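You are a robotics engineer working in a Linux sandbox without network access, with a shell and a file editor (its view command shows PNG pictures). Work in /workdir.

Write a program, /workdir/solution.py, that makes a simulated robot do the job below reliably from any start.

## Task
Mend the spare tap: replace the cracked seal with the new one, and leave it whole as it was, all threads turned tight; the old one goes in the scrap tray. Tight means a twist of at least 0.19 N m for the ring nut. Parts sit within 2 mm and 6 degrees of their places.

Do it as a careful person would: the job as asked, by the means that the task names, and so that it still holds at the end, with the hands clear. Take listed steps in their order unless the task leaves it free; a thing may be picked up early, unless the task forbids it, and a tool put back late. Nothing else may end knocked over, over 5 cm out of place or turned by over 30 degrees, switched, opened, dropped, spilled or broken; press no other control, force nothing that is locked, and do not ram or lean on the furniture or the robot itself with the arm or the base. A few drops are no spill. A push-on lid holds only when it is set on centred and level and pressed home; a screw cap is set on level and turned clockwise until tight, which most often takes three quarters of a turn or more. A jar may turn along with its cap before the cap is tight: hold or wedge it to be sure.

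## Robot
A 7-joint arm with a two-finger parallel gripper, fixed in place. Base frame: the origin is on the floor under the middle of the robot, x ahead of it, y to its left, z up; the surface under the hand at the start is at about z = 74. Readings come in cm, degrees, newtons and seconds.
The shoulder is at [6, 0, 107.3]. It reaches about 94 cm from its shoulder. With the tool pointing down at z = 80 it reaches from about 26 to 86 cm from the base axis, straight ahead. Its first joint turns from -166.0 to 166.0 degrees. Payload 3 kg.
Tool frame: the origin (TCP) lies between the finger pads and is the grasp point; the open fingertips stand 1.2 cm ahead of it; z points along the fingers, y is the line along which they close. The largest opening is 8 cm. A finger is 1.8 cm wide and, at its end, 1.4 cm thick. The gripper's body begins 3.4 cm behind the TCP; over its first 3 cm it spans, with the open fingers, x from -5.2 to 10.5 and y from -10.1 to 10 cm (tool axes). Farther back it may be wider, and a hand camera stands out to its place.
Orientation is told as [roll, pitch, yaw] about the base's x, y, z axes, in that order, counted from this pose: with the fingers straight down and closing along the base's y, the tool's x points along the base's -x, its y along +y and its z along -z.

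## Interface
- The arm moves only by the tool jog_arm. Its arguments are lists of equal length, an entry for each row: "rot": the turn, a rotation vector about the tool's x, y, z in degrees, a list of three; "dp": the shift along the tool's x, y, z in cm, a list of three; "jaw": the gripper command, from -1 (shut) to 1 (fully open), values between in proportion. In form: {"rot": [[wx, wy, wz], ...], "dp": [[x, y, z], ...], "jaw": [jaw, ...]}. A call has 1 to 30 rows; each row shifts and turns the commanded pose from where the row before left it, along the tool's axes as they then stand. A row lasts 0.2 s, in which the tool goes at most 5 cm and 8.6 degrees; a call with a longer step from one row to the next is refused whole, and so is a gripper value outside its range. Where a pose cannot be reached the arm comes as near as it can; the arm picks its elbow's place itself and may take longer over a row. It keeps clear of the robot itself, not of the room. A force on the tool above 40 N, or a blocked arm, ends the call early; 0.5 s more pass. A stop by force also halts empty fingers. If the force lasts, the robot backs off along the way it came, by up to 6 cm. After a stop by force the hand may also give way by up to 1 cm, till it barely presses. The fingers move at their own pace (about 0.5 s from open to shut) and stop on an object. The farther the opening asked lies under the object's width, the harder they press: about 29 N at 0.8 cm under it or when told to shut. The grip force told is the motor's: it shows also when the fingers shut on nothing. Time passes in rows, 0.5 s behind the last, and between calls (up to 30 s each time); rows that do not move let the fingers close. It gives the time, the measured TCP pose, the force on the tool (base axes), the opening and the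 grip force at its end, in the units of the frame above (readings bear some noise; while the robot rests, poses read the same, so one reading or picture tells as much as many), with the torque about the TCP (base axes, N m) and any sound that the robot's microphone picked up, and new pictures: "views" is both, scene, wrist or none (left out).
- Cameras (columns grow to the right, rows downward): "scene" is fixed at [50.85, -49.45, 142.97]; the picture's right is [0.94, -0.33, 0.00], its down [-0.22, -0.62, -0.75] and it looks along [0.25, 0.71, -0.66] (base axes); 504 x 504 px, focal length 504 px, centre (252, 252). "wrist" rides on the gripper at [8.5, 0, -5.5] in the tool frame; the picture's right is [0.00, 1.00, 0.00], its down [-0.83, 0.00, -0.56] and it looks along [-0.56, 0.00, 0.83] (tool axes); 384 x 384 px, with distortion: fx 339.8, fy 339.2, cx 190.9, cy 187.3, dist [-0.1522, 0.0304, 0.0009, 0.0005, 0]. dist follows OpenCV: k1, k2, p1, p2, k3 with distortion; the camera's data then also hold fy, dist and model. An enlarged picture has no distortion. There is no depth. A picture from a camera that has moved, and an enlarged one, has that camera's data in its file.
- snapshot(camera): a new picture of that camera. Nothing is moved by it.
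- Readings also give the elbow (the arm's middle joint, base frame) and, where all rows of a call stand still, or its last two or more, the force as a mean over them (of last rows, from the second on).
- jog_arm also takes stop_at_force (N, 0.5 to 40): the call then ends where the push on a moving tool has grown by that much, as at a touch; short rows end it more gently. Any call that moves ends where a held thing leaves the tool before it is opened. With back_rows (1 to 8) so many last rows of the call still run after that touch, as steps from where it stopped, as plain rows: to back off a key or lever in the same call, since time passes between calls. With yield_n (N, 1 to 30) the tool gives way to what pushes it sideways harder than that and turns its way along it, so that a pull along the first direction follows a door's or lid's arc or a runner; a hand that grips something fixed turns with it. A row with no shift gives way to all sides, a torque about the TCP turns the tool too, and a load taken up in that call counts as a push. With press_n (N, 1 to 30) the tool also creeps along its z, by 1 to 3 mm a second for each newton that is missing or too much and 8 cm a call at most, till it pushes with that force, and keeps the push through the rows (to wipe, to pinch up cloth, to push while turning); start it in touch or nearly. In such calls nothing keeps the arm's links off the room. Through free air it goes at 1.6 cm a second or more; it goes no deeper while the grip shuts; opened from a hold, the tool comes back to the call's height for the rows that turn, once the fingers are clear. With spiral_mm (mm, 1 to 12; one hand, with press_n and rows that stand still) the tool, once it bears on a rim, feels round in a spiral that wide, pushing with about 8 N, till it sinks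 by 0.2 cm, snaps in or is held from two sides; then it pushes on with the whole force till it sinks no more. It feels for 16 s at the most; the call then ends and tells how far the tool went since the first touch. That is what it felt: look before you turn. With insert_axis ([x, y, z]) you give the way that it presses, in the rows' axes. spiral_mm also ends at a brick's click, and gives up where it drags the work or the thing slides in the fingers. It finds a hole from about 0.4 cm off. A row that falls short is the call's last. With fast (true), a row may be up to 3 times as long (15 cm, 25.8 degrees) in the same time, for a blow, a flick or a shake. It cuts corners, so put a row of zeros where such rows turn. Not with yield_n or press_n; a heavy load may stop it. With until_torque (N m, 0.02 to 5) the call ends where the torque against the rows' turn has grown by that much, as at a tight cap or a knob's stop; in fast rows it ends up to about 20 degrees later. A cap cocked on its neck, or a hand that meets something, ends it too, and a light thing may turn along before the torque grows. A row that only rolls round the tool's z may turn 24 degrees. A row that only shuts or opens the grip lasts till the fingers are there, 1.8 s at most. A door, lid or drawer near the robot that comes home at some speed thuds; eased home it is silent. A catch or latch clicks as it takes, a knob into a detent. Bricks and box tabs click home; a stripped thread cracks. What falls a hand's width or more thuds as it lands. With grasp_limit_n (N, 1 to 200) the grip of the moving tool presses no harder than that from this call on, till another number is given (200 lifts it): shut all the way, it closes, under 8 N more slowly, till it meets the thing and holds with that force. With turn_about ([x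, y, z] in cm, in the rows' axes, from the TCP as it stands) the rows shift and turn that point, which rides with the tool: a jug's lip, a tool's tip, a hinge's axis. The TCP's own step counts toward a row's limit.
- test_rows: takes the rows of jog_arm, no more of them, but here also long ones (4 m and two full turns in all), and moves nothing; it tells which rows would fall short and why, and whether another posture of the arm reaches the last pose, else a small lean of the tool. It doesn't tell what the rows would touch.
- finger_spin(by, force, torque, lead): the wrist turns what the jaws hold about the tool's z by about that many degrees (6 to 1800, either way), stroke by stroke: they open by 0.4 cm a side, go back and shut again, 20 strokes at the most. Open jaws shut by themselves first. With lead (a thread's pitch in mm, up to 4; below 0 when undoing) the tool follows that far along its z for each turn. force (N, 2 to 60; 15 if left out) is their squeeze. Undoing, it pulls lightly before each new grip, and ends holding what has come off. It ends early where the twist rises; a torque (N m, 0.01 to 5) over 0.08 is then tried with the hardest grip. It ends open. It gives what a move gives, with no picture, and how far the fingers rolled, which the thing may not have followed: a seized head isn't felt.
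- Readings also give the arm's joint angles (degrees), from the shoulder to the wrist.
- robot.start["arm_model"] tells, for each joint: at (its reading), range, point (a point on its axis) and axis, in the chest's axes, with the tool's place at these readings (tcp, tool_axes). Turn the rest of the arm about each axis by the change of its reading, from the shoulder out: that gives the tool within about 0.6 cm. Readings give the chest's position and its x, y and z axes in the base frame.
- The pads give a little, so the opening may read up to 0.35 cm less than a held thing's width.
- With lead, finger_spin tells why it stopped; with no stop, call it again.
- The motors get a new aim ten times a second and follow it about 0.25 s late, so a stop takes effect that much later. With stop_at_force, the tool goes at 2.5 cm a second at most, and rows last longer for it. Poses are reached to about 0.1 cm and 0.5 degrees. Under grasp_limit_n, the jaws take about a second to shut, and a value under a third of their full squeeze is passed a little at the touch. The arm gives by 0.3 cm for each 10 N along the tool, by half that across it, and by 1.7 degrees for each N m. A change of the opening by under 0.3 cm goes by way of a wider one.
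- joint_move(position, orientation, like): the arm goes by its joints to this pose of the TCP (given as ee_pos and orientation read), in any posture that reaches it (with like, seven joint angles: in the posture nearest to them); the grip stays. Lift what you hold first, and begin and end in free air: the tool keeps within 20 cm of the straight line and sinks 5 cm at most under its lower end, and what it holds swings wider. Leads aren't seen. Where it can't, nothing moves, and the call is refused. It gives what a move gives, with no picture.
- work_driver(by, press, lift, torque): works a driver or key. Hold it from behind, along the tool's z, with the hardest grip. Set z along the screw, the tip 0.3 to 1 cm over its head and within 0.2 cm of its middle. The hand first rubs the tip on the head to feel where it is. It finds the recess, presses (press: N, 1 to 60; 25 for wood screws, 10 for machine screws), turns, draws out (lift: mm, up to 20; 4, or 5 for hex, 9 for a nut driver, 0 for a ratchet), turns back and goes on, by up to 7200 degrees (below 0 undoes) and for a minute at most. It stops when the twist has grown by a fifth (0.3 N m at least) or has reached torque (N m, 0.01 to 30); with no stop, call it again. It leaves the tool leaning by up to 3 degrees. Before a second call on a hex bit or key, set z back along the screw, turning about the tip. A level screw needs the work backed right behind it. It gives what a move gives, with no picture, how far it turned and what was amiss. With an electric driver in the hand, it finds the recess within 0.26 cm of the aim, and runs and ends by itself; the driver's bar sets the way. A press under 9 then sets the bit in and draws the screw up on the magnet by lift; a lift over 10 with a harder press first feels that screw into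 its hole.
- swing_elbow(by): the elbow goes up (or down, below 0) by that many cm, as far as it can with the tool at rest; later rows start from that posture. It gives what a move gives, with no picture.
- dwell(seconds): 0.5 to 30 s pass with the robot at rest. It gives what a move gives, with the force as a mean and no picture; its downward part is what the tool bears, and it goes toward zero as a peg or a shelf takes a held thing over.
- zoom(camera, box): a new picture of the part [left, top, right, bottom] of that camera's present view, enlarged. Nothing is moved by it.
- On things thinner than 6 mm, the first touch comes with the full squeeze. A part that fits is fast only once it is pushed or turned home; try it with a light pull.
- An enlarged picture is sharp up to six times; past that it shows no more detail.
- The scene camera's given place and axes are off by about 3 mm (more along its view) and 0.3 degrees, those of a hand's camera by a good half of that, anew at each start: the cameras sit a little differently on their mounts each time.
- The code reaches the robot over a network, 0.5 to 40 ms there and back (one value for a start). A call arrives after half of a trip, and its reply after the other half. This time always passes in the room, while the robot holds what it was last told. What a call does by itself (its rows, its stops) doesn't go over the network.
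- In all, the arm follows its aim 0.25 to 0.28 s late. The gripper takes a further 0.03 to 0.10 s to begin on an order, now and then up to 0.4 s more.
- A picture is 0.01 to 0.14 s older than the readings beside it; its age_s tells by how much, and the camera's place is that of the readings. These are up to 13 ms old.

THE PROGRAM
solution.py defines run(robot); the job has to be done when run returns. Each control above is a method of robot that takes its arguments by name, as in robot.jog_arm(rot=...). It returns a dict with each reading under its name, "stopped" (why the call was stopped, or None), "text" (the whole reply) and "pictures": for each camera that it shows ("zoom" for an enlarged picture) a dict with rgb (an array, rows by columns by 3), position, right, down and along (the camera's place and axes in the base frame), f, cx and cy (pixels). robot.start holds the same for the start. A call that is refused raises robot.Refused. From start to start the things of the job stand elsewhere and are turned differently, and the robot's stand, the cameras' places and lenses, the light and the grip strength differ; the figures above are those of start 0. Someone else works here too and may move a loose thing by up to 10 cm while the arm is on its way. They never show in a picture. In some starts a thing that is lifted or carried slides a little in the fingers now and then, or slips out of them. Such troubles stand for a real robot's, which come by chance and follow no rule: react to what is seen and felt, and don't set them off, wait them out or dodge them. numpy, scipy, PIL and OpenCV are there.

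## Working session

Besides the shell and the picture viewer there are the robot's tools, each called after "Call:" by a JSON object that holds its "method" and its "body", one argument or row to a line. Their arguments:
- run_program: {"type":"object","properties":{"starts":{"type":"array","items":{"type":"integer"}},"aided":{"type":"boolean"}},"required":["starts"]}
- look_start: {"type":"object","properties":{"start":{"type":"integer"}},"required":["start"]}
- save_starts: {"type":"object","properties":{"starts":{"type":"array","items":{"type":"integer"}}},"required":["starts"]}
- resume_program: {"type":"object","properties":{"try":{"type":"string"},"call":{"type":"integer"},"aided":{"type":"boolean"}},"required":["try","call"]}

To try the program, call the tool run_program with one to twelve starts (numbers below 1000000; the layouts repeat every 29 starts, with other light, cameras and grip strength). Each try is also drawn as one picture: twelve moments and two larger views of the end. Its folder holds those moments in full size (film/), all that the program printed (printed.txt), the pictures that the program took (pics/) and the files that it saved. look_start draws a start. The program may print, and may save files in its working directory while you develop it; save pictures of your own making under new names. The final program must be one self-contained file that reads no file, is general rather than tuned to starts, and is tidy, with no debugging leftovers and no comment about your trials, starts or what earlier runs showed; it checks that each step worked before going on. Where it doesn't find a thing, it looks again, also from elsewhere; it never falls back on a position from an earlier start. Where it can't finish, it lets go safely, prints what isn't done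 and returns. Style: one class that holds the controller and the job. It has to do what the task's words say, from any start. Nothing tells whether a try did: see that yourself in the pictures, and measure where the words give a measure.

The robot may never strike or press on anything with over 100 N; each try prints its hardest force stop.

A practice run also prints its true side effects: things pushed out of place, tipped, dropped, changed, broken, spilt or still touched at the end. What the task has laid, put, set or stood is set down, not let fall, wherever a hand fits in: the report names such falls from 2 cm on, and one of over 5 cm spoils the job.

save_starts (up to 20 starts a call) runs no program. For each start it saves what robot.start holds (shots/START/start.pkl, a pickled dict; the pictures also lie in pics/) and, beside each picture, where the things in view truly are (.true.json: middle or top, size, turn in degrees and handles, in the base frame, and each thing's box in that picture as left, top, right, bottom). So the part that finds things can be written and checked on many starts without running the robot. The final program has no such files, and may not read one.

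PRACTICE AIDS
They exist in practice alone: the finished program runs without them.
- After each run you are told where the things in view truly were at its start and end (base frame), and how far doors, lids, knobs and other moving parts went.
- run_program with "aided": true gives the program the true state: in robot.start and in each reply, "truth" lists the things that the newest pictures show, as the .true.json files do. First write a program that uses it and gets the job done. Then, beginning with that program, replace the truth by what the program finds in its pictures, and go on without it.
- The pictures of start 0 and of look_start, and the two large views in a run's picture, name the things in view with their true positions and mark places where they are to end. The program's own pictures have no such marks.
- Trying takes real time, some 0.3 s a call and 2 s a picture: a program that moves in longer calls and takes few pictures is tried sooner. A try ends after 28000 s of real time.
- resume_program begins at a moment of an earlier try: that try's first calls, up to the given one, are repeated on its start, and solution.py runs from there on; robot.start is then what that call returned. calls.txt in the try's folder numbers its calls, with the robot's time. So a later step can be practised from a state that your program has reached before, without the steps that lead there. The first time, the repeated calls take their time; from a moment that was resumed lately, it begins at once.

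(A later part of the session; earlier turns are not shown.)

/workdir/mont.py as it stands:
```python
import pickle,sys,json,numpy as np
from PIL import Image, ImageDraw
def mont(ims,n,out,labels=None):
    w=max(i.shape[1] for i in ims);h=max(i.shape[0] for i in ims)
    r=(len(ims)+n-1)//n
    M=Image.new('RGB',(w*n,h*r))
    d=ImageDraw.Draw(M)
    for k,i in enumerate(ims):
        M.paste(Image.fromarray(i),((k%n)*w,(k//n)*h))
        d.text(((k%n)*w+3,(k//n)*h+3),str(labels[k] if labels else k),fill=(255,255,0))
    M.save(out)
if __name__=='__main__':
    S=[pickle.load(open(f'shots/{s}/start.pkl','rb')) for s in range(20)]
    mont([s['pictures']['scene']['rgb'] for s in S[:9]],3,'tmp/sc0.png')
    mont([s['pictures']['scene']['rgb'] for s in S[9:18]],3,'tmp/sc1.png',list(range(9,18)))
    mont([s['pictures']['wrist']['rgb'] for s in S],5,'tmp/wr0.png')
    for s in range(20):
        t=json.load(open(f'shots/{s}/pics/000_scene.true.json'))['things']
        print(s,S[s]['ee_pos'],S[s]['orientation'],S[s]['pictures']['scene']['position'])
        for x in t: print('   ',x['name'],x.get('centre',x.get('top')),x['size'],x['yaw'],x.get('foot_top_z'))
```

```bash
cd /workdir && cp -r src src_v5 && ./build.sh dev; cat src/c_vision.py
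```

```text
# ---------------------------------------------------------------- pictures

def project(view, points):
    """Pixel coordinates of base-frame points."""
    local = (np.asarray(points) - view['origin']) @ view['axes']
    depth = np.maximum(local[..., 2], 0.01)
    x, y = np.clip(local[..., 0] / depth, -3, 3), np.clip(local[..., 1] / depth, -3, 3)
    k1, k2, p1, p2 = view['dist'][:4]
    r2 = np.minimum(x * x + y * y, 1.0)
    gain = 1 + k1 * r2 + k2 * r2 * r2
    x, y = x * gain + 2 * p1 * x * y + p2 * (r2 + 2 * x * x), y * gain + p1 * (r2 + 2 * y * y) + 2 * p2 * x * y
    return np.stack([x, y], axis=-1) * view['focal'] + view['centre']


def sample(image, pixels):
    pixels = np.asarray(pixels, np.float32)
    flat = pixels.reshape(-1, pixels.shape[-2], 2)
    values = cv2.remap(np.asarray(image, np.float32), flat, None, cv2.INTER_LINEAR)
    return values.reshape(pixels.shape[:-1] + image.shape[2:])


def log_colour(view, blur):
    return np.log(cv2.GaussianBlur(view['rgb'].astype(np.float32), (0, 0), blur) + 8)


def slopes(image):
    return cv2.Sobel(image, -1, 1, 0) / 8, cv2.Sobel(image, -1, 0, 1) / 8


def table_mask(view, least=0.012):
    """Pixels of the bare table top: the smooth, greenish patches that fill at least that share of the picture."""
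    colour = log_colour(view, 1.5)
    green = colour[..., 1] - (colour[..., 0] + colour[..., 2]) / 2
    smooth = (np.hypot(*slopes(colour)).max(axis=2) < 0.02) & (np.hypot(*slopes(green)) < 0.008)
    smooth = cv2.morphologyEx(smooth.astype(np.uint8), cv2.MORPH_OPEN, np.ones((3, 3)))
    labels = cv2.connectedComponents(smooth, connectivity=4)[1]
    area = np.bincount(labels.ravel())
    tint, warmth = (np.bincount(labels.ravel(), v.ravel()) / np.maximum(area, 1)
                    for v in (green, colour[..., 0] - colour[..., 2]))
    area[0] = 0
    main = np.argmax(area * np.clip(tint + 0.01, 0, 0.06))
    alike = (area > least * labels.size) & (abs(tint - tint[main]) < 0.04) & (abs(warmth - warmth[main]) < 0.25)
    return alike[labels] & (green > tint[main] - 0.075)


def silhouette(view):
    """The view with a picture that is light only where the hue is not the table's. Chrome mirrors
    the table in its steep faces, and shows best by the other hue of its upper ones."""
    colour, table = log_colour(view, 1.0), table_mask(view)
    hue = np.stack([(colour[..., 1] - (colour[..., 0] + colour[..., 2]) / 2) / 0.08, (colour[..., 0] - colour[..., 2]) / 0.5])
    hue -= np.median(hue[:, table], axis=1)[:, None, None] if table.any() else 0
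    strange = np.clip(np.hypot(np.minimum(hue[0], 0), hue[1]) - 0.3, 0, 1) * ~table
    return dict(view, rgb=100 * np.exp(0.3 * strange)[..., None].repeat(3, axis=2))


def outline_pixels(view, edges, pose):
    """Pixels, unit normals and visibility of a part's edge samples at one pose or at many."""
    origin, back = pose[0][..., None, :], np.swapaxes(pose[1], -1, -2)
    points, tangents, shown = edges[:, 0] @ back + origin, edges[:, 1] @ back, True
    sight = unit(view['origin'] - points)
    if edges[:, 3].any():
        aside = np.cross(tangents, sight)
        points = points + edges[:, 3] * unit(aside)
        shown = (np.linalg.norm(aside, axis=-1) > 0.7) | ~edges[:, 3].any(axis=1)
    pixels = project(view, points)
    normals = unit(project(view, points + 0.02 * tangents) - pixels)[..., ::-1] * [1, -1]
    facing = np.sum(edges[:, 2] @ back * sight, axis=-1)
    inside = np.all((pixels > 2) & (pixels < len(view['rgb']) - 3), axis=-1)
    return pixels, normals, shown & inside & ((facing > 0.08) | ~edges[:, 2].any(axis=1))


def edge_contrast(gradient, pixels, normals):
    """The colour step across the normals, less the step along them."""
    gx, gy = sample(gradient[0], pixels), sample(gradient[1], pixels)
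    nx, ny = normals[..., :1].astype(np.float32), normals[..., 1:].astype(np.float32)
    across, along = np.linalg.norm(gx * nx + gy * ny, axis=-1), np.linalg.norm(gx * ny - gy * nx, axis=-1)
    return np.maximum(across - along, 0)


def colour_gradient(view, blur):
    return [g * 2.5 * np.hypot(blur, 1) for g in slopes(log_colour(view, blur))]


def match(views, edges, poses, tolerance):
    """How well, from 0 to 1, a part's edges lie on those in the pictures, at each of many poses."""
    scores = np.zeros(len(poses[0]))
    for view in views:
        scale = view['focal'][0] / np.linalg.norm(poses[0].mean(axis=0) - view['origin'])
        gradient = colour_gradient(view, max(1.0, 0.45 * scale * tolerance))
        for chunk in np.array_split(np.arange(len(scores)), 1 + len(scores) // 2000):
            pixels, normals, shown = outline_pixels(view, edges, (poses[0][chunk], poses[1][chunk]))
            contrast = edge_contrast(gradient, pixels, normals)
            scores[chunk] += np.sum(shown * contrast / (contrast + 0.15), axis=1) / np.maximum(shown.sum(axis=1), len(edges) / 2)
    return scores / len(views)


def search_outline(views, edges, pose, frame, reach, step, keep=1):
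    """The poses, on a grid round pose, at which a part's edges best match the pictures.
    reach and step each hold three shifts and three turns along frame's axes."""
    ranges = [np.arange(-round(r / s), round(r / s) + 1) * s if r else [0.0] for r, s in zip(reach, step)]
    changes = np.stack(np.meshgrid(*ranges), axis=-1).reshape(-1, 6)
    scores, best = match(views, edges, displaced(pose, frame, changes), max(step[:3])), []
    for _ in range(keep):
        change = changes[scores.argmax()]
        best.append(displaced(pose, frame, change))
        scores[np.linalg.norm(changes[:, :3] - change[:3], axis=1) < min(2, np.ptp(edges[:, 0, 0]) / 2)] = -1
    return best


def polish(views, edges, pose, spread):
    """Climbs from a pose to the best match nearby; spread is how far each coordinate may be off.
    Returns the score and the pose."""
    trials = np.r_[np.zeros((1, 6)), np.random.default_rng(0).normal(size=(50 * np.count_nonzero(spread), 6)) * spread]
    for shrink in 0.75 ** np.arange(9):
        poses = displaced(pose, LEVEL, trials * shrink)
        scores = match(views, edges, poses, max(0.1, 0.5 * shrink))
        pose = poses[0][scores.argmax()], poses[1][scores.argmax()]
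    return scores.max(), pose


def fit_outline(views, edges, pose, frame, spread):
    """Draws a part's edges onto those in the pictures; spread is how far each of the six
    coordinates may be off. Returns the pose and the share of the edges that were found."""
    spread, change, share = np.array(spread, float), np.zeros(6), 0.0
    gradients = [colour_gradient(view, 1.0) for view in views]
    for window in (0.2, 0.15, 0.1, 0.08, 0.06, 0.05, 0.05):
        rows, targets, hits, count = [np.eye(6)], [-change / np.maximum(spread, 1e-9)], 0, 0
        for view, gradient in zip(views, gradients):
            scale = view['focal'][0] / np.linalg.norm(pose[0] - view['origin'])
            span = max(2.0, window * scale)
            pixels, normals, shown = outline_pixels(view, edges, displaced(pose, frame, change))
            nudged = outline_pixels(view, edges, displaced(pose, frame, change + 0.01 * np.diag(spread)))[0]
            jacobian = np.sum((nudged - pixels) * normals, axis=-1).T / 0.01
            offsets = np.linspace(-1.5, 1.5, 49) * span
            profile = edge_contrast(gradient, pixels[:, None] + offsets[:, None] * normals[:, None], normals[:, None])
            peaks = (profile[:, 1:-1] > profile[:, :-2]) & (profile[:, 1:-1] >= profile[:, 2:])
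            merit = peaks * profile[:, 1:-1] * np.exp(-0.5 * (offsets[1:-1] / span) ** 2)
            index = merit.argmax(axis=1) + 1
            offset, contrast = offsets[index], profile[np.arange(len(index)), index] * peaks.any(axis=1)
            weight = shown * contrast / (contrast + 0.1) / (1 + (2.5 * offset / span) ** 2)
            gain = np.sqrt(weight) / (0.04 * scale)
            rows.append(jacobian * gain[:, None])
            targets.append(offset * gain)
            hits += np.sum(shown & (contrast > 0.05) & (abs(offset) < max(1.2, 0.04 * scale)))
            count += max(shown.sum(), len(edges) / 3)
        change += spread * np.linalg.lstsq(np.vstack(rows), np.concatenate(targets), rcond=None)[0]
        share = hits / count
    return displaced(pose, frame, change), share


def tint(view, points):
    """Logarithms of red, green and blue at base-frame points."""
    return sample(log_colour(view, 0.7), project(view, points)).T
```

Call:
{"method": "run_program", "body": {
  "starts": [1024,1025,1026,1027,1028,1029,1030,1031,1032,1033,1034,1035],
  "aided": true
}}

```text
start 1024: the program ran to its end; ended at 1109 s after 668 calls; force stops 0; side effects: none; picture: runs/053_start1024/film.png
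truly, at the start (base frame, cm): tap body middle [66.9, 21.6, 82.2], turned -72.0 degrees; new seal middle [50.2, 6.6, 74.5], turned -101.0 degrees; tap spout middle [61.0, 19.7, 82.7], turned -72.0 degrees; glide ring middle [66.8, 21.6, 85.0], turned -72.0 degrees; cover ring middle [66.9, 21.6, 87.9], turned -72.0 degrees; tap lever middle [64.2, 20.8, 90.0], turned -72.0 degrees; ring nut middle [66.9, 21.6, 86.4], turned -72.0 degrees; cracked seal middle [66.9, 21.6, 79.0], turned -72.0 degrees; scrap top [66.8, -4.0, 74.4], turned -126.0 degrees
truly, at the end (base frame, cm): tap body middle [66.9, 21.6, 82.2], turned -72.0 degrees; new seal middle [66.9, 21.6, 79.0], turned -57.0 degrees; tap spout middle [61.4, 18.7, 82.7], turned -61.0 degrees; glide ring middle [66.8, 21.6, 85.0], turned -65.0 degrees; cover ring middle [66.9, 21.6, 87.9], turned -72.0 degrees; tap lever middle [64.3, 20.7, 90.0], turned -72.0 degrees; ring nut middle [66.9, 21.6, 86.4], turned -102.0 degrees; cracked seal middle [67.0, -4.1, 74.9], turned -142.0 degrees; scrap top [66.9, -4.1, 74.4], turned -126.0 degrees; leaflet middle [93.4, 16.6, 87.3], turned -96.0 degrees; scrap tray middle [66.9, -4.1, 75.2], turned -126.0 degrees
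Trying to take off the lever: the lever left the fingers
Trying to put the old seal in the tray: the old seal left the fingers
Trying to fit the new seal: the fingers shut to 0.0 cm instead of on the new seal
Trying to put back the spout: the spout stands proud of its seat
The tap is whole again with its new seal, and the old seal lies in the tray.

start 1025: the program ran to its end; ended at 651 s after 407 calls; force stops 0; side effects: none; picture: runs/053_start1025/film.png
truly, at the start (base frame, cm): tap body middle [71.8, 10.5, 82.2], turned -61.0 degrees; new seal middle [55.6, -10.6, 74.5], turned 96.0 degrees; tap spout middle [66.3, 7.5, 82.7], turned -61.0 degrees; glide ring middle [71.7, 10.5, 85.0], turned -61.0 degrees; cover ring middle [71.8, 10.5, 87.9], turned -61.0 degrees; tap lever middle [69.3, 9.2, 90.0], turned -61.0 degrees; ring nut middle [71.8, 10.5, 86.4], turned -61.0 degrees; cracked seal middle [71.8, 10.5, 79.0], turned -61.0 degrees; scrap top [69.6, -13.0, 74.4], turned 15.0 degrees
truly, at the end (base frame, cm): tap body middle [71.8, 10.5, 82.2], turned -62.0 degrees; new seal middle [71.8, 10.4, 79.0], turned 27.0 degrees; tap spout middle [66.3, 7.7, 82.7], turned -63.0 degrees; glide ring middle [71.9, 10.5, 85.0], turned -62.0 degrees; cover ring middle [71.8, 10.5, 87.9], turned -61.0 degrees; tap lever middle [69.4, 9.1, 90.0], turned -62.0 degrees; ring nut middle [71.8, 10.5, 86.4], turned -63.0 degrees; cracked seal middle [69.4, -12.4, 74.9], turned -67.0 degrees; scrap top [69.6, -13.0, 74.4], turned 15.0 degrees; leaflet middle [96.3, 8.6, 87.3], turned -79.0 degrees; scrap tray middle [69.6, -13.0, 75.2], turned 15.0 degrees
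The tap is whole again with its new seal, and the old seal lies in the tray.

start 1026: the program ran to its end; ended at 722 s after 461 calls; force stops 0; side effects: none; picture: runs/053_start1026/film.png
truly, at the start (base frame, cm): tap body middle [16.8, 66.2, 82.2], turned -104.0 degrees; new seal middle [28.7, 51.5, 74.5], turned 141.0 degrees; tap spout middle [10.7, 67.6, 82.7], turned -104.0 degrees; glide ring middle [16.7, 66.2, 85.0], turned -104.0 degrees; cover ring middle [16.7, 66.2, 87.9], turned -104.0 degrees; tap lever middle [14.0, 66.8, 90.0], turned -104.0 degrees; ring nut middle [16.7, 66.2, 86.4], turned -104.0 degrees; cracked seal middle [16.7, 66.2, 79.0], turned -104.0 degrees; scrap top [41.1, 60.5, 74.4], turned -34.0 degrees
truly, at the end (base frame, cm): tap body middle [16.8, 66.1, 82.2], turned -104.0 degrees; new seal middle [16.7, 66.2, 79.0], turned 145.0 degrees; tap spout middle [10.8, 67.6, 82.7], turned -104.0 degrees; glide ring middle [16.8, 66.1, 85.0], turned -105.0 degrees; cover ring middle [16.7, 66.2, 87.9], turned -103.0 degrees; tap lever middle [14.1, 66.8, 90.0], turned -104.0 degrees; ring nut middle [16.8, 66.1, 86.4], turned 172.0 degrees; cracked seal middle [40.4, 60.5, 74.9], turned -125.0 degrees; scrap top [41.2, 60.6, 74.4], turned -34.0 degrees; scrap tray middle [41.2, 60.6, 75.2], turned -34.0 degrees; leaflet middle [48.8, 86.3, 87.3], turned -31.0 degrees
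Trying to fit the new seal: the new seal stands proud of its seat
The tap is whole again with its new seal, and the old seal lies in the tray.

start 1027: the program ran to its end; ended at 648 s after 422 calls; force stops 0; side effects: none; picture: runs/053_start1027/film.png
truly, at the start (base frame, cm): tap body middle [70.2, 22.5, 82.2], turned -51.0 degrees; new seal middle [51.5, -0.4, 74.5], turned -95.0 degrees; tap spout middle [65.4, 18.6, 82.7], turned -51.0 degrees; glide ring middle [70.1, 22.4, 85.0], turned -51.0 degrees; cover ring middle [70.2, 22.5, 87.9], turned -51.0 degrees; tap lever middle [68.0, 20.7, 90.0], turned -51.0 degrees; ring nut middle [70.2, 22.5, 86.4], turned -51.0 degrees; cracked seal middle [70.2, 22.4, 79.0], turned -51.0 degrees; scrap top [70.2, -4.2, 74.4], turned -36.0 degrees
truly, at the end (base frame, cm): tap body middle [70.2, 22.5, 82.2], turned -51.0 degrees; new seal middle [70.3, 22.5, 79.0], turned -76.0 degrees; tap spout middle [65.4, 18.6, 82.7], turned -52.0 degrees; glide ring middle [70.3, 22.4, 85.0], turned -53.0 degrees; cover ring middle [70.3, 22.5, 87.9], turned -52.0 degrees; tap lever middle [68.0, 20.7, 90.0], turned -51.0 degrees; ring nut middle [70.2, 22.5, 86.4], turned 166.0 degrees; cracked seal middle [69.6, -3.4, 74.9], turned -60.0 degrees; scrap top [70.1, -4.1, 74.4], turned -36.0 degrees; leaflet middle [95.8, 8.7, 87.3], turned -83.0 degrees; scrap tray middle [70.1, -4.1, 75.2], turned -36.0 degrees
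The tap is whole again with its new seal, and the old seal lies in the tray.

start 1028: the program ran to its end; ended at 629 s after 391 calls; force stops 0; side effects: none; picture: runs/053_start1028/film.png
truly, at the start (base frame, cm): tap body middle [71.4, 12.5, 82.2], turned -97.0 degrees; new seal middle [50.0, -1.2, 74.5], turned -116.0 degrees; tap spout middle [65.3, 13.2, 82.7], turned -97.0 degrees; glide ring middle [71.4, 12.5, 85.0], turned -97.0 degrees; cover ring middle [71.4, 12.5, 87.9], turned -97.0 degrees; tap lever middle [68.7, 12.8, 90.0], turned -97.0 degrees; ring nut middle [71.4, 12.5, 86.4], turned -97.0 degrees; cracked seal middle [71.4, 12.5, 79.0], turned -97.0 degrees; scrap top [68.2, -9.2, 74.4], turned -118.0 degrees; scrap tray middle [68.2, -9.2, 75.2], turned -118.0 degrees
truly, at the end (base frame, cm): tap body middle [71.4, 12.5, 82.2], turned -98.0 degrees; new seal middle [71.5, 12.4, 79.0], turned -105.0 degrees; tap spout middle [65.4, 13.4, 82.7], turned -99.0 degrees; glide ring middle [71.5, 12.4, 85.0], turned -100.0 degrees; cover ring middle [71.4, 12.5, 87.9], turned -97.0 degrees; tap lever middle [68.7, 12.8, 90.0], turned -98.0 degrees; ring nut middle [71.4, 12.5, 86.4], turned -114.0 degrees; cracked seal middle [67.8, -8.6, 74.9], turned -102.0 degrees; scrap top [68.2, -9.2, 74.4], turned -118.0 degrees; leaflet middle [95.8, 4.6, 87.3], turned -100.0 degrees; scrap tray middle [68.2, -9.2, 75.2], turned -118.0 degrees
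Trying to put back the nut: the fingers shut to 0.0 cm instead of on the nut
The tap is whole again with its new seal, and the old seal lies in the tray.

start 1029: the program ran to its end; ended at 639 s after 408 calls; force stops 0; side effects: none; picture: runs/053_start1029/film.png
truly, at the start (base frame, cm): tap body middle [59.8, 30.8, 82.2], turned -48.0 degrees; new seal middle [49.1, 10.1, 74.5], turned 102.0 degrees; tap spout middle [55.1, 26.7, 82.7], turned -48.0 degrees; glide ring middle [59.7, 30.8, 85.0], turned -48.0 degrees; cover ring middle [59.8, 30.8, 87.9], turned -48.0 degrees; tap lever middle [57.7, 28.9, 90.0], turned -48.0 degrees; ring nut middle [59.8, 30.8, 86.4], turned -48.0 degrees; cracked seal middle [59.7, 30.8, 79.0], turned -48.0 degrees; scrap top [62.5, 1.7, 74.4], turned -72.0 degrees
truly, at the end (base frame, cm): tap body middle [59.8, 30.8, 82.2], turned -48.0 degrees; new seal middle [59.8, 30.8, 79.0], turned 10.0 degrees; tap spout middle [55.2, 26.7, 82.7], turned -49.0 degrees; glide ring middle [59.8, 30.8, 85.0], turned -50.0 degrees; cover ring middle [59.8, 30.8, 87.9], turned -49.0 degrees; tap lever middle [57.7, 28.9, 90.0], turned -48.0 degrees; ring nut middle [59.8, 30.8, 86.4], turned -54.0 degrees; cracked seal middle [62.1, 2.0, 74.9], turned -47.0 degrees; scrap top [62.5, 1.7, 74.4], turned -72.0 degrees; leaflet middle [82.7, 7.5, 87.3], turned -93.0 degrees; scrap tray middle [62.5, 1.7, 75.2], turned -72.0 degrees
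Trying to take off the cover: the cover left the fingers
The tap is whole again with its new seal, and the old seal lies in the tray.

start 1030: the program ran to its end; ended at 659 s after 414 calls; force stops 0; side effects: none; picture: runs/053_start1030/film.png
truly, at the start (base frame, cm): tap body middle [56.5, 54.7, 82.2], turned -56.0 degrees; new seal middle [52.5, 30.8, 74.5], turned 140.0 degrees; tap spout middle [51.4, 51.2, 82.7], turned -56.0 degrees; glide ring middle [56.4, 54.6, 85.0], turned -56.0 degrees; cover ring middle [56.5, 54.7, 87.9], turned -56.0 degrees; tap lever middle [54.2, 53.1, 90.0], turned -56.0 degrees; ring nut middle [56.5, 54.7, 86.4], turned -56.0 degrees; cracked seal middle [56.5, 54.7, 79.0], turned -56.0 degrees; scrap top [64.7, 36.2, 74.4], turned -89.0 degrees; soap bottle middle [50.0, 11.0, 79.4], turned -90.0 degrees
truly, at the end (base frame, cm): tap body middle [56.5, 54.7, 82.2], turned -56.0 degrees; new seal middle [56.4, 54.6, 79.0], turned 170.0 degrees; tap spout middle [51.4, 51.2, 82.7], turned -56.0 degrees; glide ring middle [56.5, 54.6, 85.0], turned -56.0 degrees; cover ring middle [56.4, 54.7, 87.9], turned -56.0 degrees; tap lever middle [54.2, 53.1, 90.0], turned -56.0 degrees; ring nut middle [56.5, 54.7, 86.4], turned -130.0 degrees; cracked seal middle [64.2, 36.3, 74.9], turned -70.0 degrees; scrap top [64.7, 36.2, 74.4], turned -89.0 degrees; scrap tray middle [64.7, 36.2, 75.2], turned -89.0 degrees; leaflet middle [90.4, 50.8, 87.3], turned -88.0 degrees
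The tap is whole again with its new seal, and the old seal lies in the tray.

start 1031: the program ran to its end; ended at 708 s after 457 calls; force stops 0; side effects: none; picture: runs/053_start1031/film.png
truly, at the start (base frame, cm): tap body middle [62.5, 17.0, 82.2], turned -140.0 degrees; new seal middle [56.8, 1.8, 74.5], turned 100.0 degrees; tap spout middle [58.5, 21.8, 82.7], turned -140.0 degrees; glide ring middle [62.4, 17.1, 85.0], turned -140.0 degrees; cover ring middle [62.5, 17.0, 87.9], turned -140.0 degrees; tap lever middle [60.7, 19.2, 90.0], turned -140.0 degrees; ring nut middle [62.5, 17.0, 86.4], turned -140.0 degrees; cracked seal middle [62.5, 17.0, 79.0], turned -140.0 degrees; scrap top [67.8, -9.9, 74.4], turned -90.0 degrees
truly, at the end (base frame, cm): tap body middle [62.5, 17.0, 82.2], turned -140.0 degrees; new seal middle [62.5, 17.0, 79.0], turned -32.0 degrees; tap spout middle [58.7, 21.8, 82.7], turned -142.0 degrees; glide ring middle [62.5, 17.0, 85.0], turned -141.0 degrees; cover ring middle [62.5, 17.0, 87.9], turned -133.0 degrees; tap lever middle [60.7, 19.2, 90.0], turned -140.0 degrees; ring nut middle [62.5, 17.0, 86.4], turned -165.0 degrees; cracked seal middle [67.4, -9.5, 74.9], turned -151.0 degrees; scrap top [67.8, -9.9, 74.4], turned -90.0 degrees; leaflet middle [93.0, 18.7, 87.3], turned -106.0 degrees; scrap tray middle [67.8, -9.9, 75.2], turned -90.0 degrees
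Trying to take off the spout: the spout left the fingers
The tap is whole again with its new seal, and the old seal lies in the tray.

start 1032: the program ran to its end; ended at 650 s after 415 calls; force stops 0; side effects: none; picture: runs/053_start1032/film.png
truly, at the start (base frame, cm): tap body middle [76.2, 13.5, 82.2], turned -75.0 degrees; new seal middle [54.6, 12.1, 74.5], turned 113.0 degrees; tap spout middle [70.1, 12.0, 82.7], turned -75.0 degrees; glide ring middle [76.1, 13.5, 85.0], turned -75.0 degrees; cover ring middle [76.2, 13.5, 87.9], turned -75.0 degrees; tap lever middle [73.5, 12.8, 90.0], turned -75.0 degrees; ring nut middle [76.2, 13.5, 86.4], turned -75.0 degrees; cracked seal middle [76.2, 13.5, 79.0], turned -75.0 degrees; scrap top [70.8, -8.0, 74.4], turned -74.0 degrees; scrap tray middle [70.8, -8.0, 75.2], turned -74.0 degrees
truly, at the end (base frame, cm): tap body middle [76.2, 13.5, 82.2], turned -75.0 degrees; new seal middle [76.1, 13.5, 79.0], turned 127.0 degrees; tap spout middle [70.2, 12.0, 82.7], turned -76.0 degrees; glide ring middle [76.2, 13.5, 85.0], turned -74.0 degrees; cover ring middle [76.2, 13.5, 87.9], turned -76.0 degrees; tap lever middle [73.5, 12.8, 90.0], turned -75.0 degrees; ring nut middle [76.2, 13.5, 86.4], turned -132.0 degrees; cracked seal middle [70.4, -7.3, 74.9], turned -93.0 degrees; scrap top [70.9, -8.0, 74.4], turned -74.0 degrees; leaflet middle [100.0, 14.6, 87.3], turned -94.0 degrees; scrap tray middle [70.9, -8.0, 75.2], turned -74.0 degrees
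The tap is whole again with its new seal, and the old seal lies in the tray.

start 1033: the program ran to its end; ended at 658 s after 420 calls; force stops 0; side effects: none; picture: runs/053_start1033/film.png
truly, at the start (base frame, cm): tap body middle [68.8, 23.8, 82.2], turned -146.0 degrees; new seal middle [62.0, 9.4, 74.5], turned -102.0 degrees; tap spout middle [65.3, 29.0, 82.7], turned -146.0 degrees; glide ring middle [68.7, 23.9, 85.0], turned -146.0 degrees; cover ring middle [68.8, 23.8, 87.9], turned -146.0 degrees; tap lever middle [67.2, 26.1, 90.0], turned -146.0 degrees; ring nut middle [68.8, 23.8, 86.4], turned -146.0 degrees; cracked seal middle [68.8, 23.8, 79.0], turned -146.0 degrees; scrap top [77.6, 3.9, 74.4], turned -102.0 degrees; pump collar middle [56.0, -27.0, 75.4], turned -90.0 degrees; soap bottle middle [65.0, -24.0, 79.4], turned -90.0 degrees
truly, at the end (base frame, cm): tap body middle [68.8, 23.8, 82.2], turned -146.0 degrees; new seal middle [68.8, 23.8, 79.0], turned 173.0 degrees; tap spout middle [65.4, 28.9, 82.7], turned -147.0 degrees; glide ring middle [68.8, 23.7, 85.0], turned -148.0 degrees; cover ring middle [68.7, 23.7, 87.9], turned -146.0 degrees; tap lever middle [67.3, 26.1, 90.0], turned -146.0 degrees; ring nut middle [68.8, 23.8, 86.4], turned -124.0 degrees; cracked seal middle [77.1, 4.5, 74.9], turned -145.0 degrees; scrap top [77.6, 3.9, 74.4], turned -102.0 degrees; scrap tray middle [77.6, 3.9, 75.2], turned -102.0 degrees; leaflet middle [101.2, 11.4, 87.3], turned -77.0 degrees
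The tap is whole again with its new seal, and the old seal lies in the tray.

start 1034: the program ran to its end; ended at 629 s after 393 calls; force stops 0; side effects: none; picture: runs/053_start1034/film.png
truly, at the start (base frame, cm): tap body middle [72.3, 11.5, 82.2], turned -101.0 degrees; new seal middle [57.8, -0.7, 74.5], turned -98.0 degrees; tap spout middle [66.2, 12.7, 82.7], turned -101.0 degrees; glide ring middle [72.3, 11.5, 85.0], turned -101.0 degrees; cover ring middle [72.3, 11.5, 87.9], turned -101.0 degrees; tap lever middle [69.6, 12.1, 90.0], turned -101.0 degrees; ring nut middle [72.3, 11.5, 86.4], turned -101.0 degrees; cracked seal middle [72.3, 11.5, 79.0], turned -101.0 degrees; scrap top [54.6, 11.6, 74.4], turned 173.0 degrees; scrap tray middle [54.6, 11.6, 75.2], turned 173.0 degrees
truly, at the end (base frame, cm): tap body middle [72.3, 11.5, 82.2], turned -101.0 degrees; new seal middle [72.4, 11.5, 79.0], turned 140.0 degrees; tap spout middle [66.3, 12.8, 82.7], turned -102.0 degrees; glide ring middle [72.3, 11.4, 85.0], turned -101.0 degrees; cover ring middle [72.3, 11.5, 87.9], turned -101.0 degrees; tap lever middle [69.6, 12.1, 90.0], turned -101.0 degrees; ring nut middle [72.3, 11.5, 86.4], turned -114.0 degrees; cracked seal middle [54.1, 12.0, 74.9], turned -81.0 degrees; scrap top [54.6, 11.6, 74.4], turned 173.0 degrees; leaflet middle [96.4, 7.3, 87.3], turned -90.0 degrees; scrap tray middle [54.6, 11.6, 75.2], turned 173.0 degrees
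The tap is whole again with its new seal, and the old seal lies in the tray.

start 1035: the program ran to its end; ended at 669 s after 418 calls; force stops 0; side effects: none; picture: runs/053_start1035/film.png
truly, at the start (base frame, cm): tap body middle [65.6, 18.9, 82.2], turned -86.0 degrees; new seal middle [59.5, -15.7, 74.5], turned -16.0 degrees; tap spout middle [59.4, 18.5, 82.7], turned -86.0 degrees; glide ring middle [65.5, 18.9, 85.0], turned -86.0 degrees; cover ring middle [65.6, 18.9, 87.9], turned -86.0 degrees; tap lever middle [62.8, 18.7, 90.0], turned -86.0 degrees; ring nut middle [65.6, 18.9, 86.4], turned -86.0 degrees; cracked seal middle [65.6, 18.9, 79.0], turned -86.0 degrees; scrap top [66.3, -2.0, 74.4], turned 83.0 degrees; scrap tray middle [66.3, -2.0, 75.2], turned 83.0 degrees; soap bottle middle [55.0, -29.0, 79.4], turned -90.0 degrees
truly, at the end (base frame, cm): tap body middle [65.6, 18.9, 82.2], turned -86.0 degrees; new seal middle [65.6, 18.8, 79.0], turned 3.0 degrees; tap spout middle [59.5, 18.4, 82.7], turned -87.0 degrees; glide ring middle [65.7, 18.8, 85.0], turned -86.0 degrees; cover ring middle [65.7, 18.9, 87.9], turned -86.0 degrees; tap lever middle [62.8, 18.7, 90.0], turned -86.0 degrees; ring nut middle [65.6, 18.9, 86.4], turned -134.0 degrees; cracked seal middle [65.8, -1.7, 74.9], turned -90.0 degrees; scrap top [66.3, -2.0, 74.4], turned 84.0 degrees; scrap tray middle [66.3, -2.0, 75.2], turned 84.0 degrees; leaflet middle [94.7, 16.5, 87.3], turned -88.0 degrees
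Trying to put back the lever: the fingers shut to 0.0 cm instead of on the lever
The tap is whole again with its new seal, and the old seal lies in the tray.
```

```bash
cd /workdir && grep -n -e spout runs/053_start1024/log.txt | sed -E 's/  +/ /g' | cut -c1-230 | tail -40
```

```text
109: 455.4 seen_on_tap spout True [66.77 21.65 79.61] az -163.0 dz 0.13 TRUE [61.0, 19.7, 82.6] yaw -72.0 tilt 2 [79.0, 86.1] 
110: 469.6 grasp spout err [-0.02 -0.02 0.03] F [-0.3, -0.1, 0.7] [ 3.8 -0. 5.05] pitch 15.7 w 1.85 q [13, 26, 5, 128, -13, 10, -167] clear 17.5 
113: 481.9 measure_hold spout {} [ 3.9 -0.01 5.16] pitch 14.6 w 1.85 -> [60.93 45.68 79.92] TRUE [55.0, 43.7, 83.0] yaw -72.0 tilt 1 [79.6, 86.4] 
115: 490.6 release spout [60.84 45.67 74.05] 
118: 490.6 confirm spout True [60.83 45.68 73.98] az -165.3 TRUE [55.0, 43.8, 77.2] yaw -73.0 tilt 0 [74.0, 80.4] 
119: 490.6 take_off spout ===== 
200: 748.4 confirm spout True [60.85 45.68 73.98] az -165.2 TRUE [55.0, 43.8, 77.2] yaw -73.0 tilt 0 [74.0, 80.4] 
201: 753.9 grasp spout err [ 0.01 0.04 -0.03] F [0.1, -0.3, 0.5] [ 3.76 -0. 4.99] pitch 15.9 w 1.84 q [41, 42, 0, 108, -24, 17, -132] clear 6.0 
203: 760.3 measure_hold spout {} [3.72 0.04 4.91] pitch 16.3 w 1.84 -> [66.77 21.72 92.5 ] TRUE [60.9, 19.7, 95.7] yaw -72.0 tilt 0 [92.5, 98.9] 
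214: 789.3 !! press_home RuntimeError('the spout stands proud of its seat')
215: 789.3 !! put_on RuntimeError('the spout stands proud of its seat')
218: 802.0 measure_hold spout {} [ 3.67 -0. 5.17] pitch 16.2 w 1.88 -> [58.84 51.64 79.75] TRUE [53.9, 47.8, 82.9] yaw -52.0 tilt 1 [79.6, 86.3] 
220: 810.0 release spout [58.87 51.83 74.08] 
223: 810.0 confirm spout True [58.94 51.71 73.98] az -145.1 TRUE [54.0, 47.9, 77.2] yaw -52.0 tilt 0 [74.0, 80.4] 
230: 826.0 confirm spout True [58.93 51.74 73.98] az -145.3 TRUE [54.0, 47.9, 77.2] yaw -52.0 tilt 0 [74.0, 80.4] 
231: 834.8 grasp spout err [-0.02 -0.01 0.02] F [0.1, -0.3, -0.8] [3.77 0. 5.06] pitch 16.0 w 1.87 q [39, 45, 5, 104, -19, 16, -154] clear 3.0 
233: 841.7 measure_hold spout {} [ 3.68 -0.03 5.05] pitch 16.3 w 1.87 -> [66.76 21.71 92.28] TRUE [61.0, 19.7, 95.5] yaw -71.0 tilt 0 [92.3, 98.8] 
239: 859.8 release spout [66.88 21.68 79.5 ] 
245: 865.9 seen_on_tap spout True [66.79 21.64 79.56] az -161.2 dz 0.08 TRUE [61.0, 19.6, 82.6] yaw -71.0 tilt 1 [79.2, 86.0] 
246: 865.9 put_on spout ===== 
```

```bash
cd /workdir && cat chk.py; python3 chk.py 053 | tail -30; cat sv.py
```

```text
import sys,glob,re
for d in sorted(glob.glob(f'runs/{sys.argv[1]}_*'), key=lambda d:int(d.split('start')[1])):
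    print(d, '|', open(d+'/printed.txt').read().strip().replace('\n',' / ')[:400])
runs/053_start1024 | Trying to take off the lever: the lever left the fingers / Trying to put the old seal in the tray: the old seal left the fingers / Trying to fit the new seal: the fingers shut to 0.0 cm instead of on the new seal / Trying to put back the spout: the spout stands proud of its seat / The tap is whole again with its new seal, and the old seal lies in the tray.
runs/053_start1025 | The tap is whole again with its new seal, and the old seal lies in the tray.
runs/053_start1026 | Trying to fit the new seal: the new seal stands proud of its seat / The tap is whole again with its new seal, and the old seal lies in the tray.
runs/053_start1027 | The tap is whole again with its new seal, and the old seal lies in the tray.
runs/053_start1028 | Trying to put back the nut: the fingers shut to 0.0 cm instead of on the nut / The tap is whole again with its new seal, and the old seal lies in the tray.
runs/053_start1029 | Trying to take off the cover: the cover left the fingers / The tap is whole again with its new seal, and the old seal lies in the tray.
runs/053_start1030 | The tap is whole again with its new seal, and the old seal lies in the tray.
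runs/053_start1031 | Trying to take off the spout: the spout left the fingers / The tap is whole again with its new seal, and the old seal lies in the tray.
runs/053_start1032 | The tap is whole again with its new seal, and the old seal lies in the tray.
runs/053_start1033 | The tap is whole again with its new seal, and the old seal lies in the tray.
runs/053_start1034 | The tap is whole again with its new seal, and the old seal lies in the tray.
runs/053_start1035 | Trying to put back the lever: the fingers shut to 0.0 cm instead of on the lever / The tap is whole again with its new seal, and the old seal lies in the tray.
import sys,pickle,cv2,numpy as np
from mont import mont
from PIL import Image
# sv.py ncols size run:v12 run:o13 ...
n,S=int(sys.argv[1]),int(sys.argv[2]);ims=[];lab=[]
for a in sys.argv[3:]:
    r,ks=a.split(':')
    for k in ks.split(','):
        im=pickle.load(open(f'runs/{r}/v{int(k[1:]):03d}.pkl','rb'))['rgb'] if k[0]=='v' else np.array(Image.open(f'runs/{r}/o{int(k[1:]):03d}.jpg'))
        ims.append(cv2.resize(im,(S,S),interpolation=cv2.INTER_AREA));lab.append(r+':'+k)
mont(ims,n,'tmp/a.png',lab)
```

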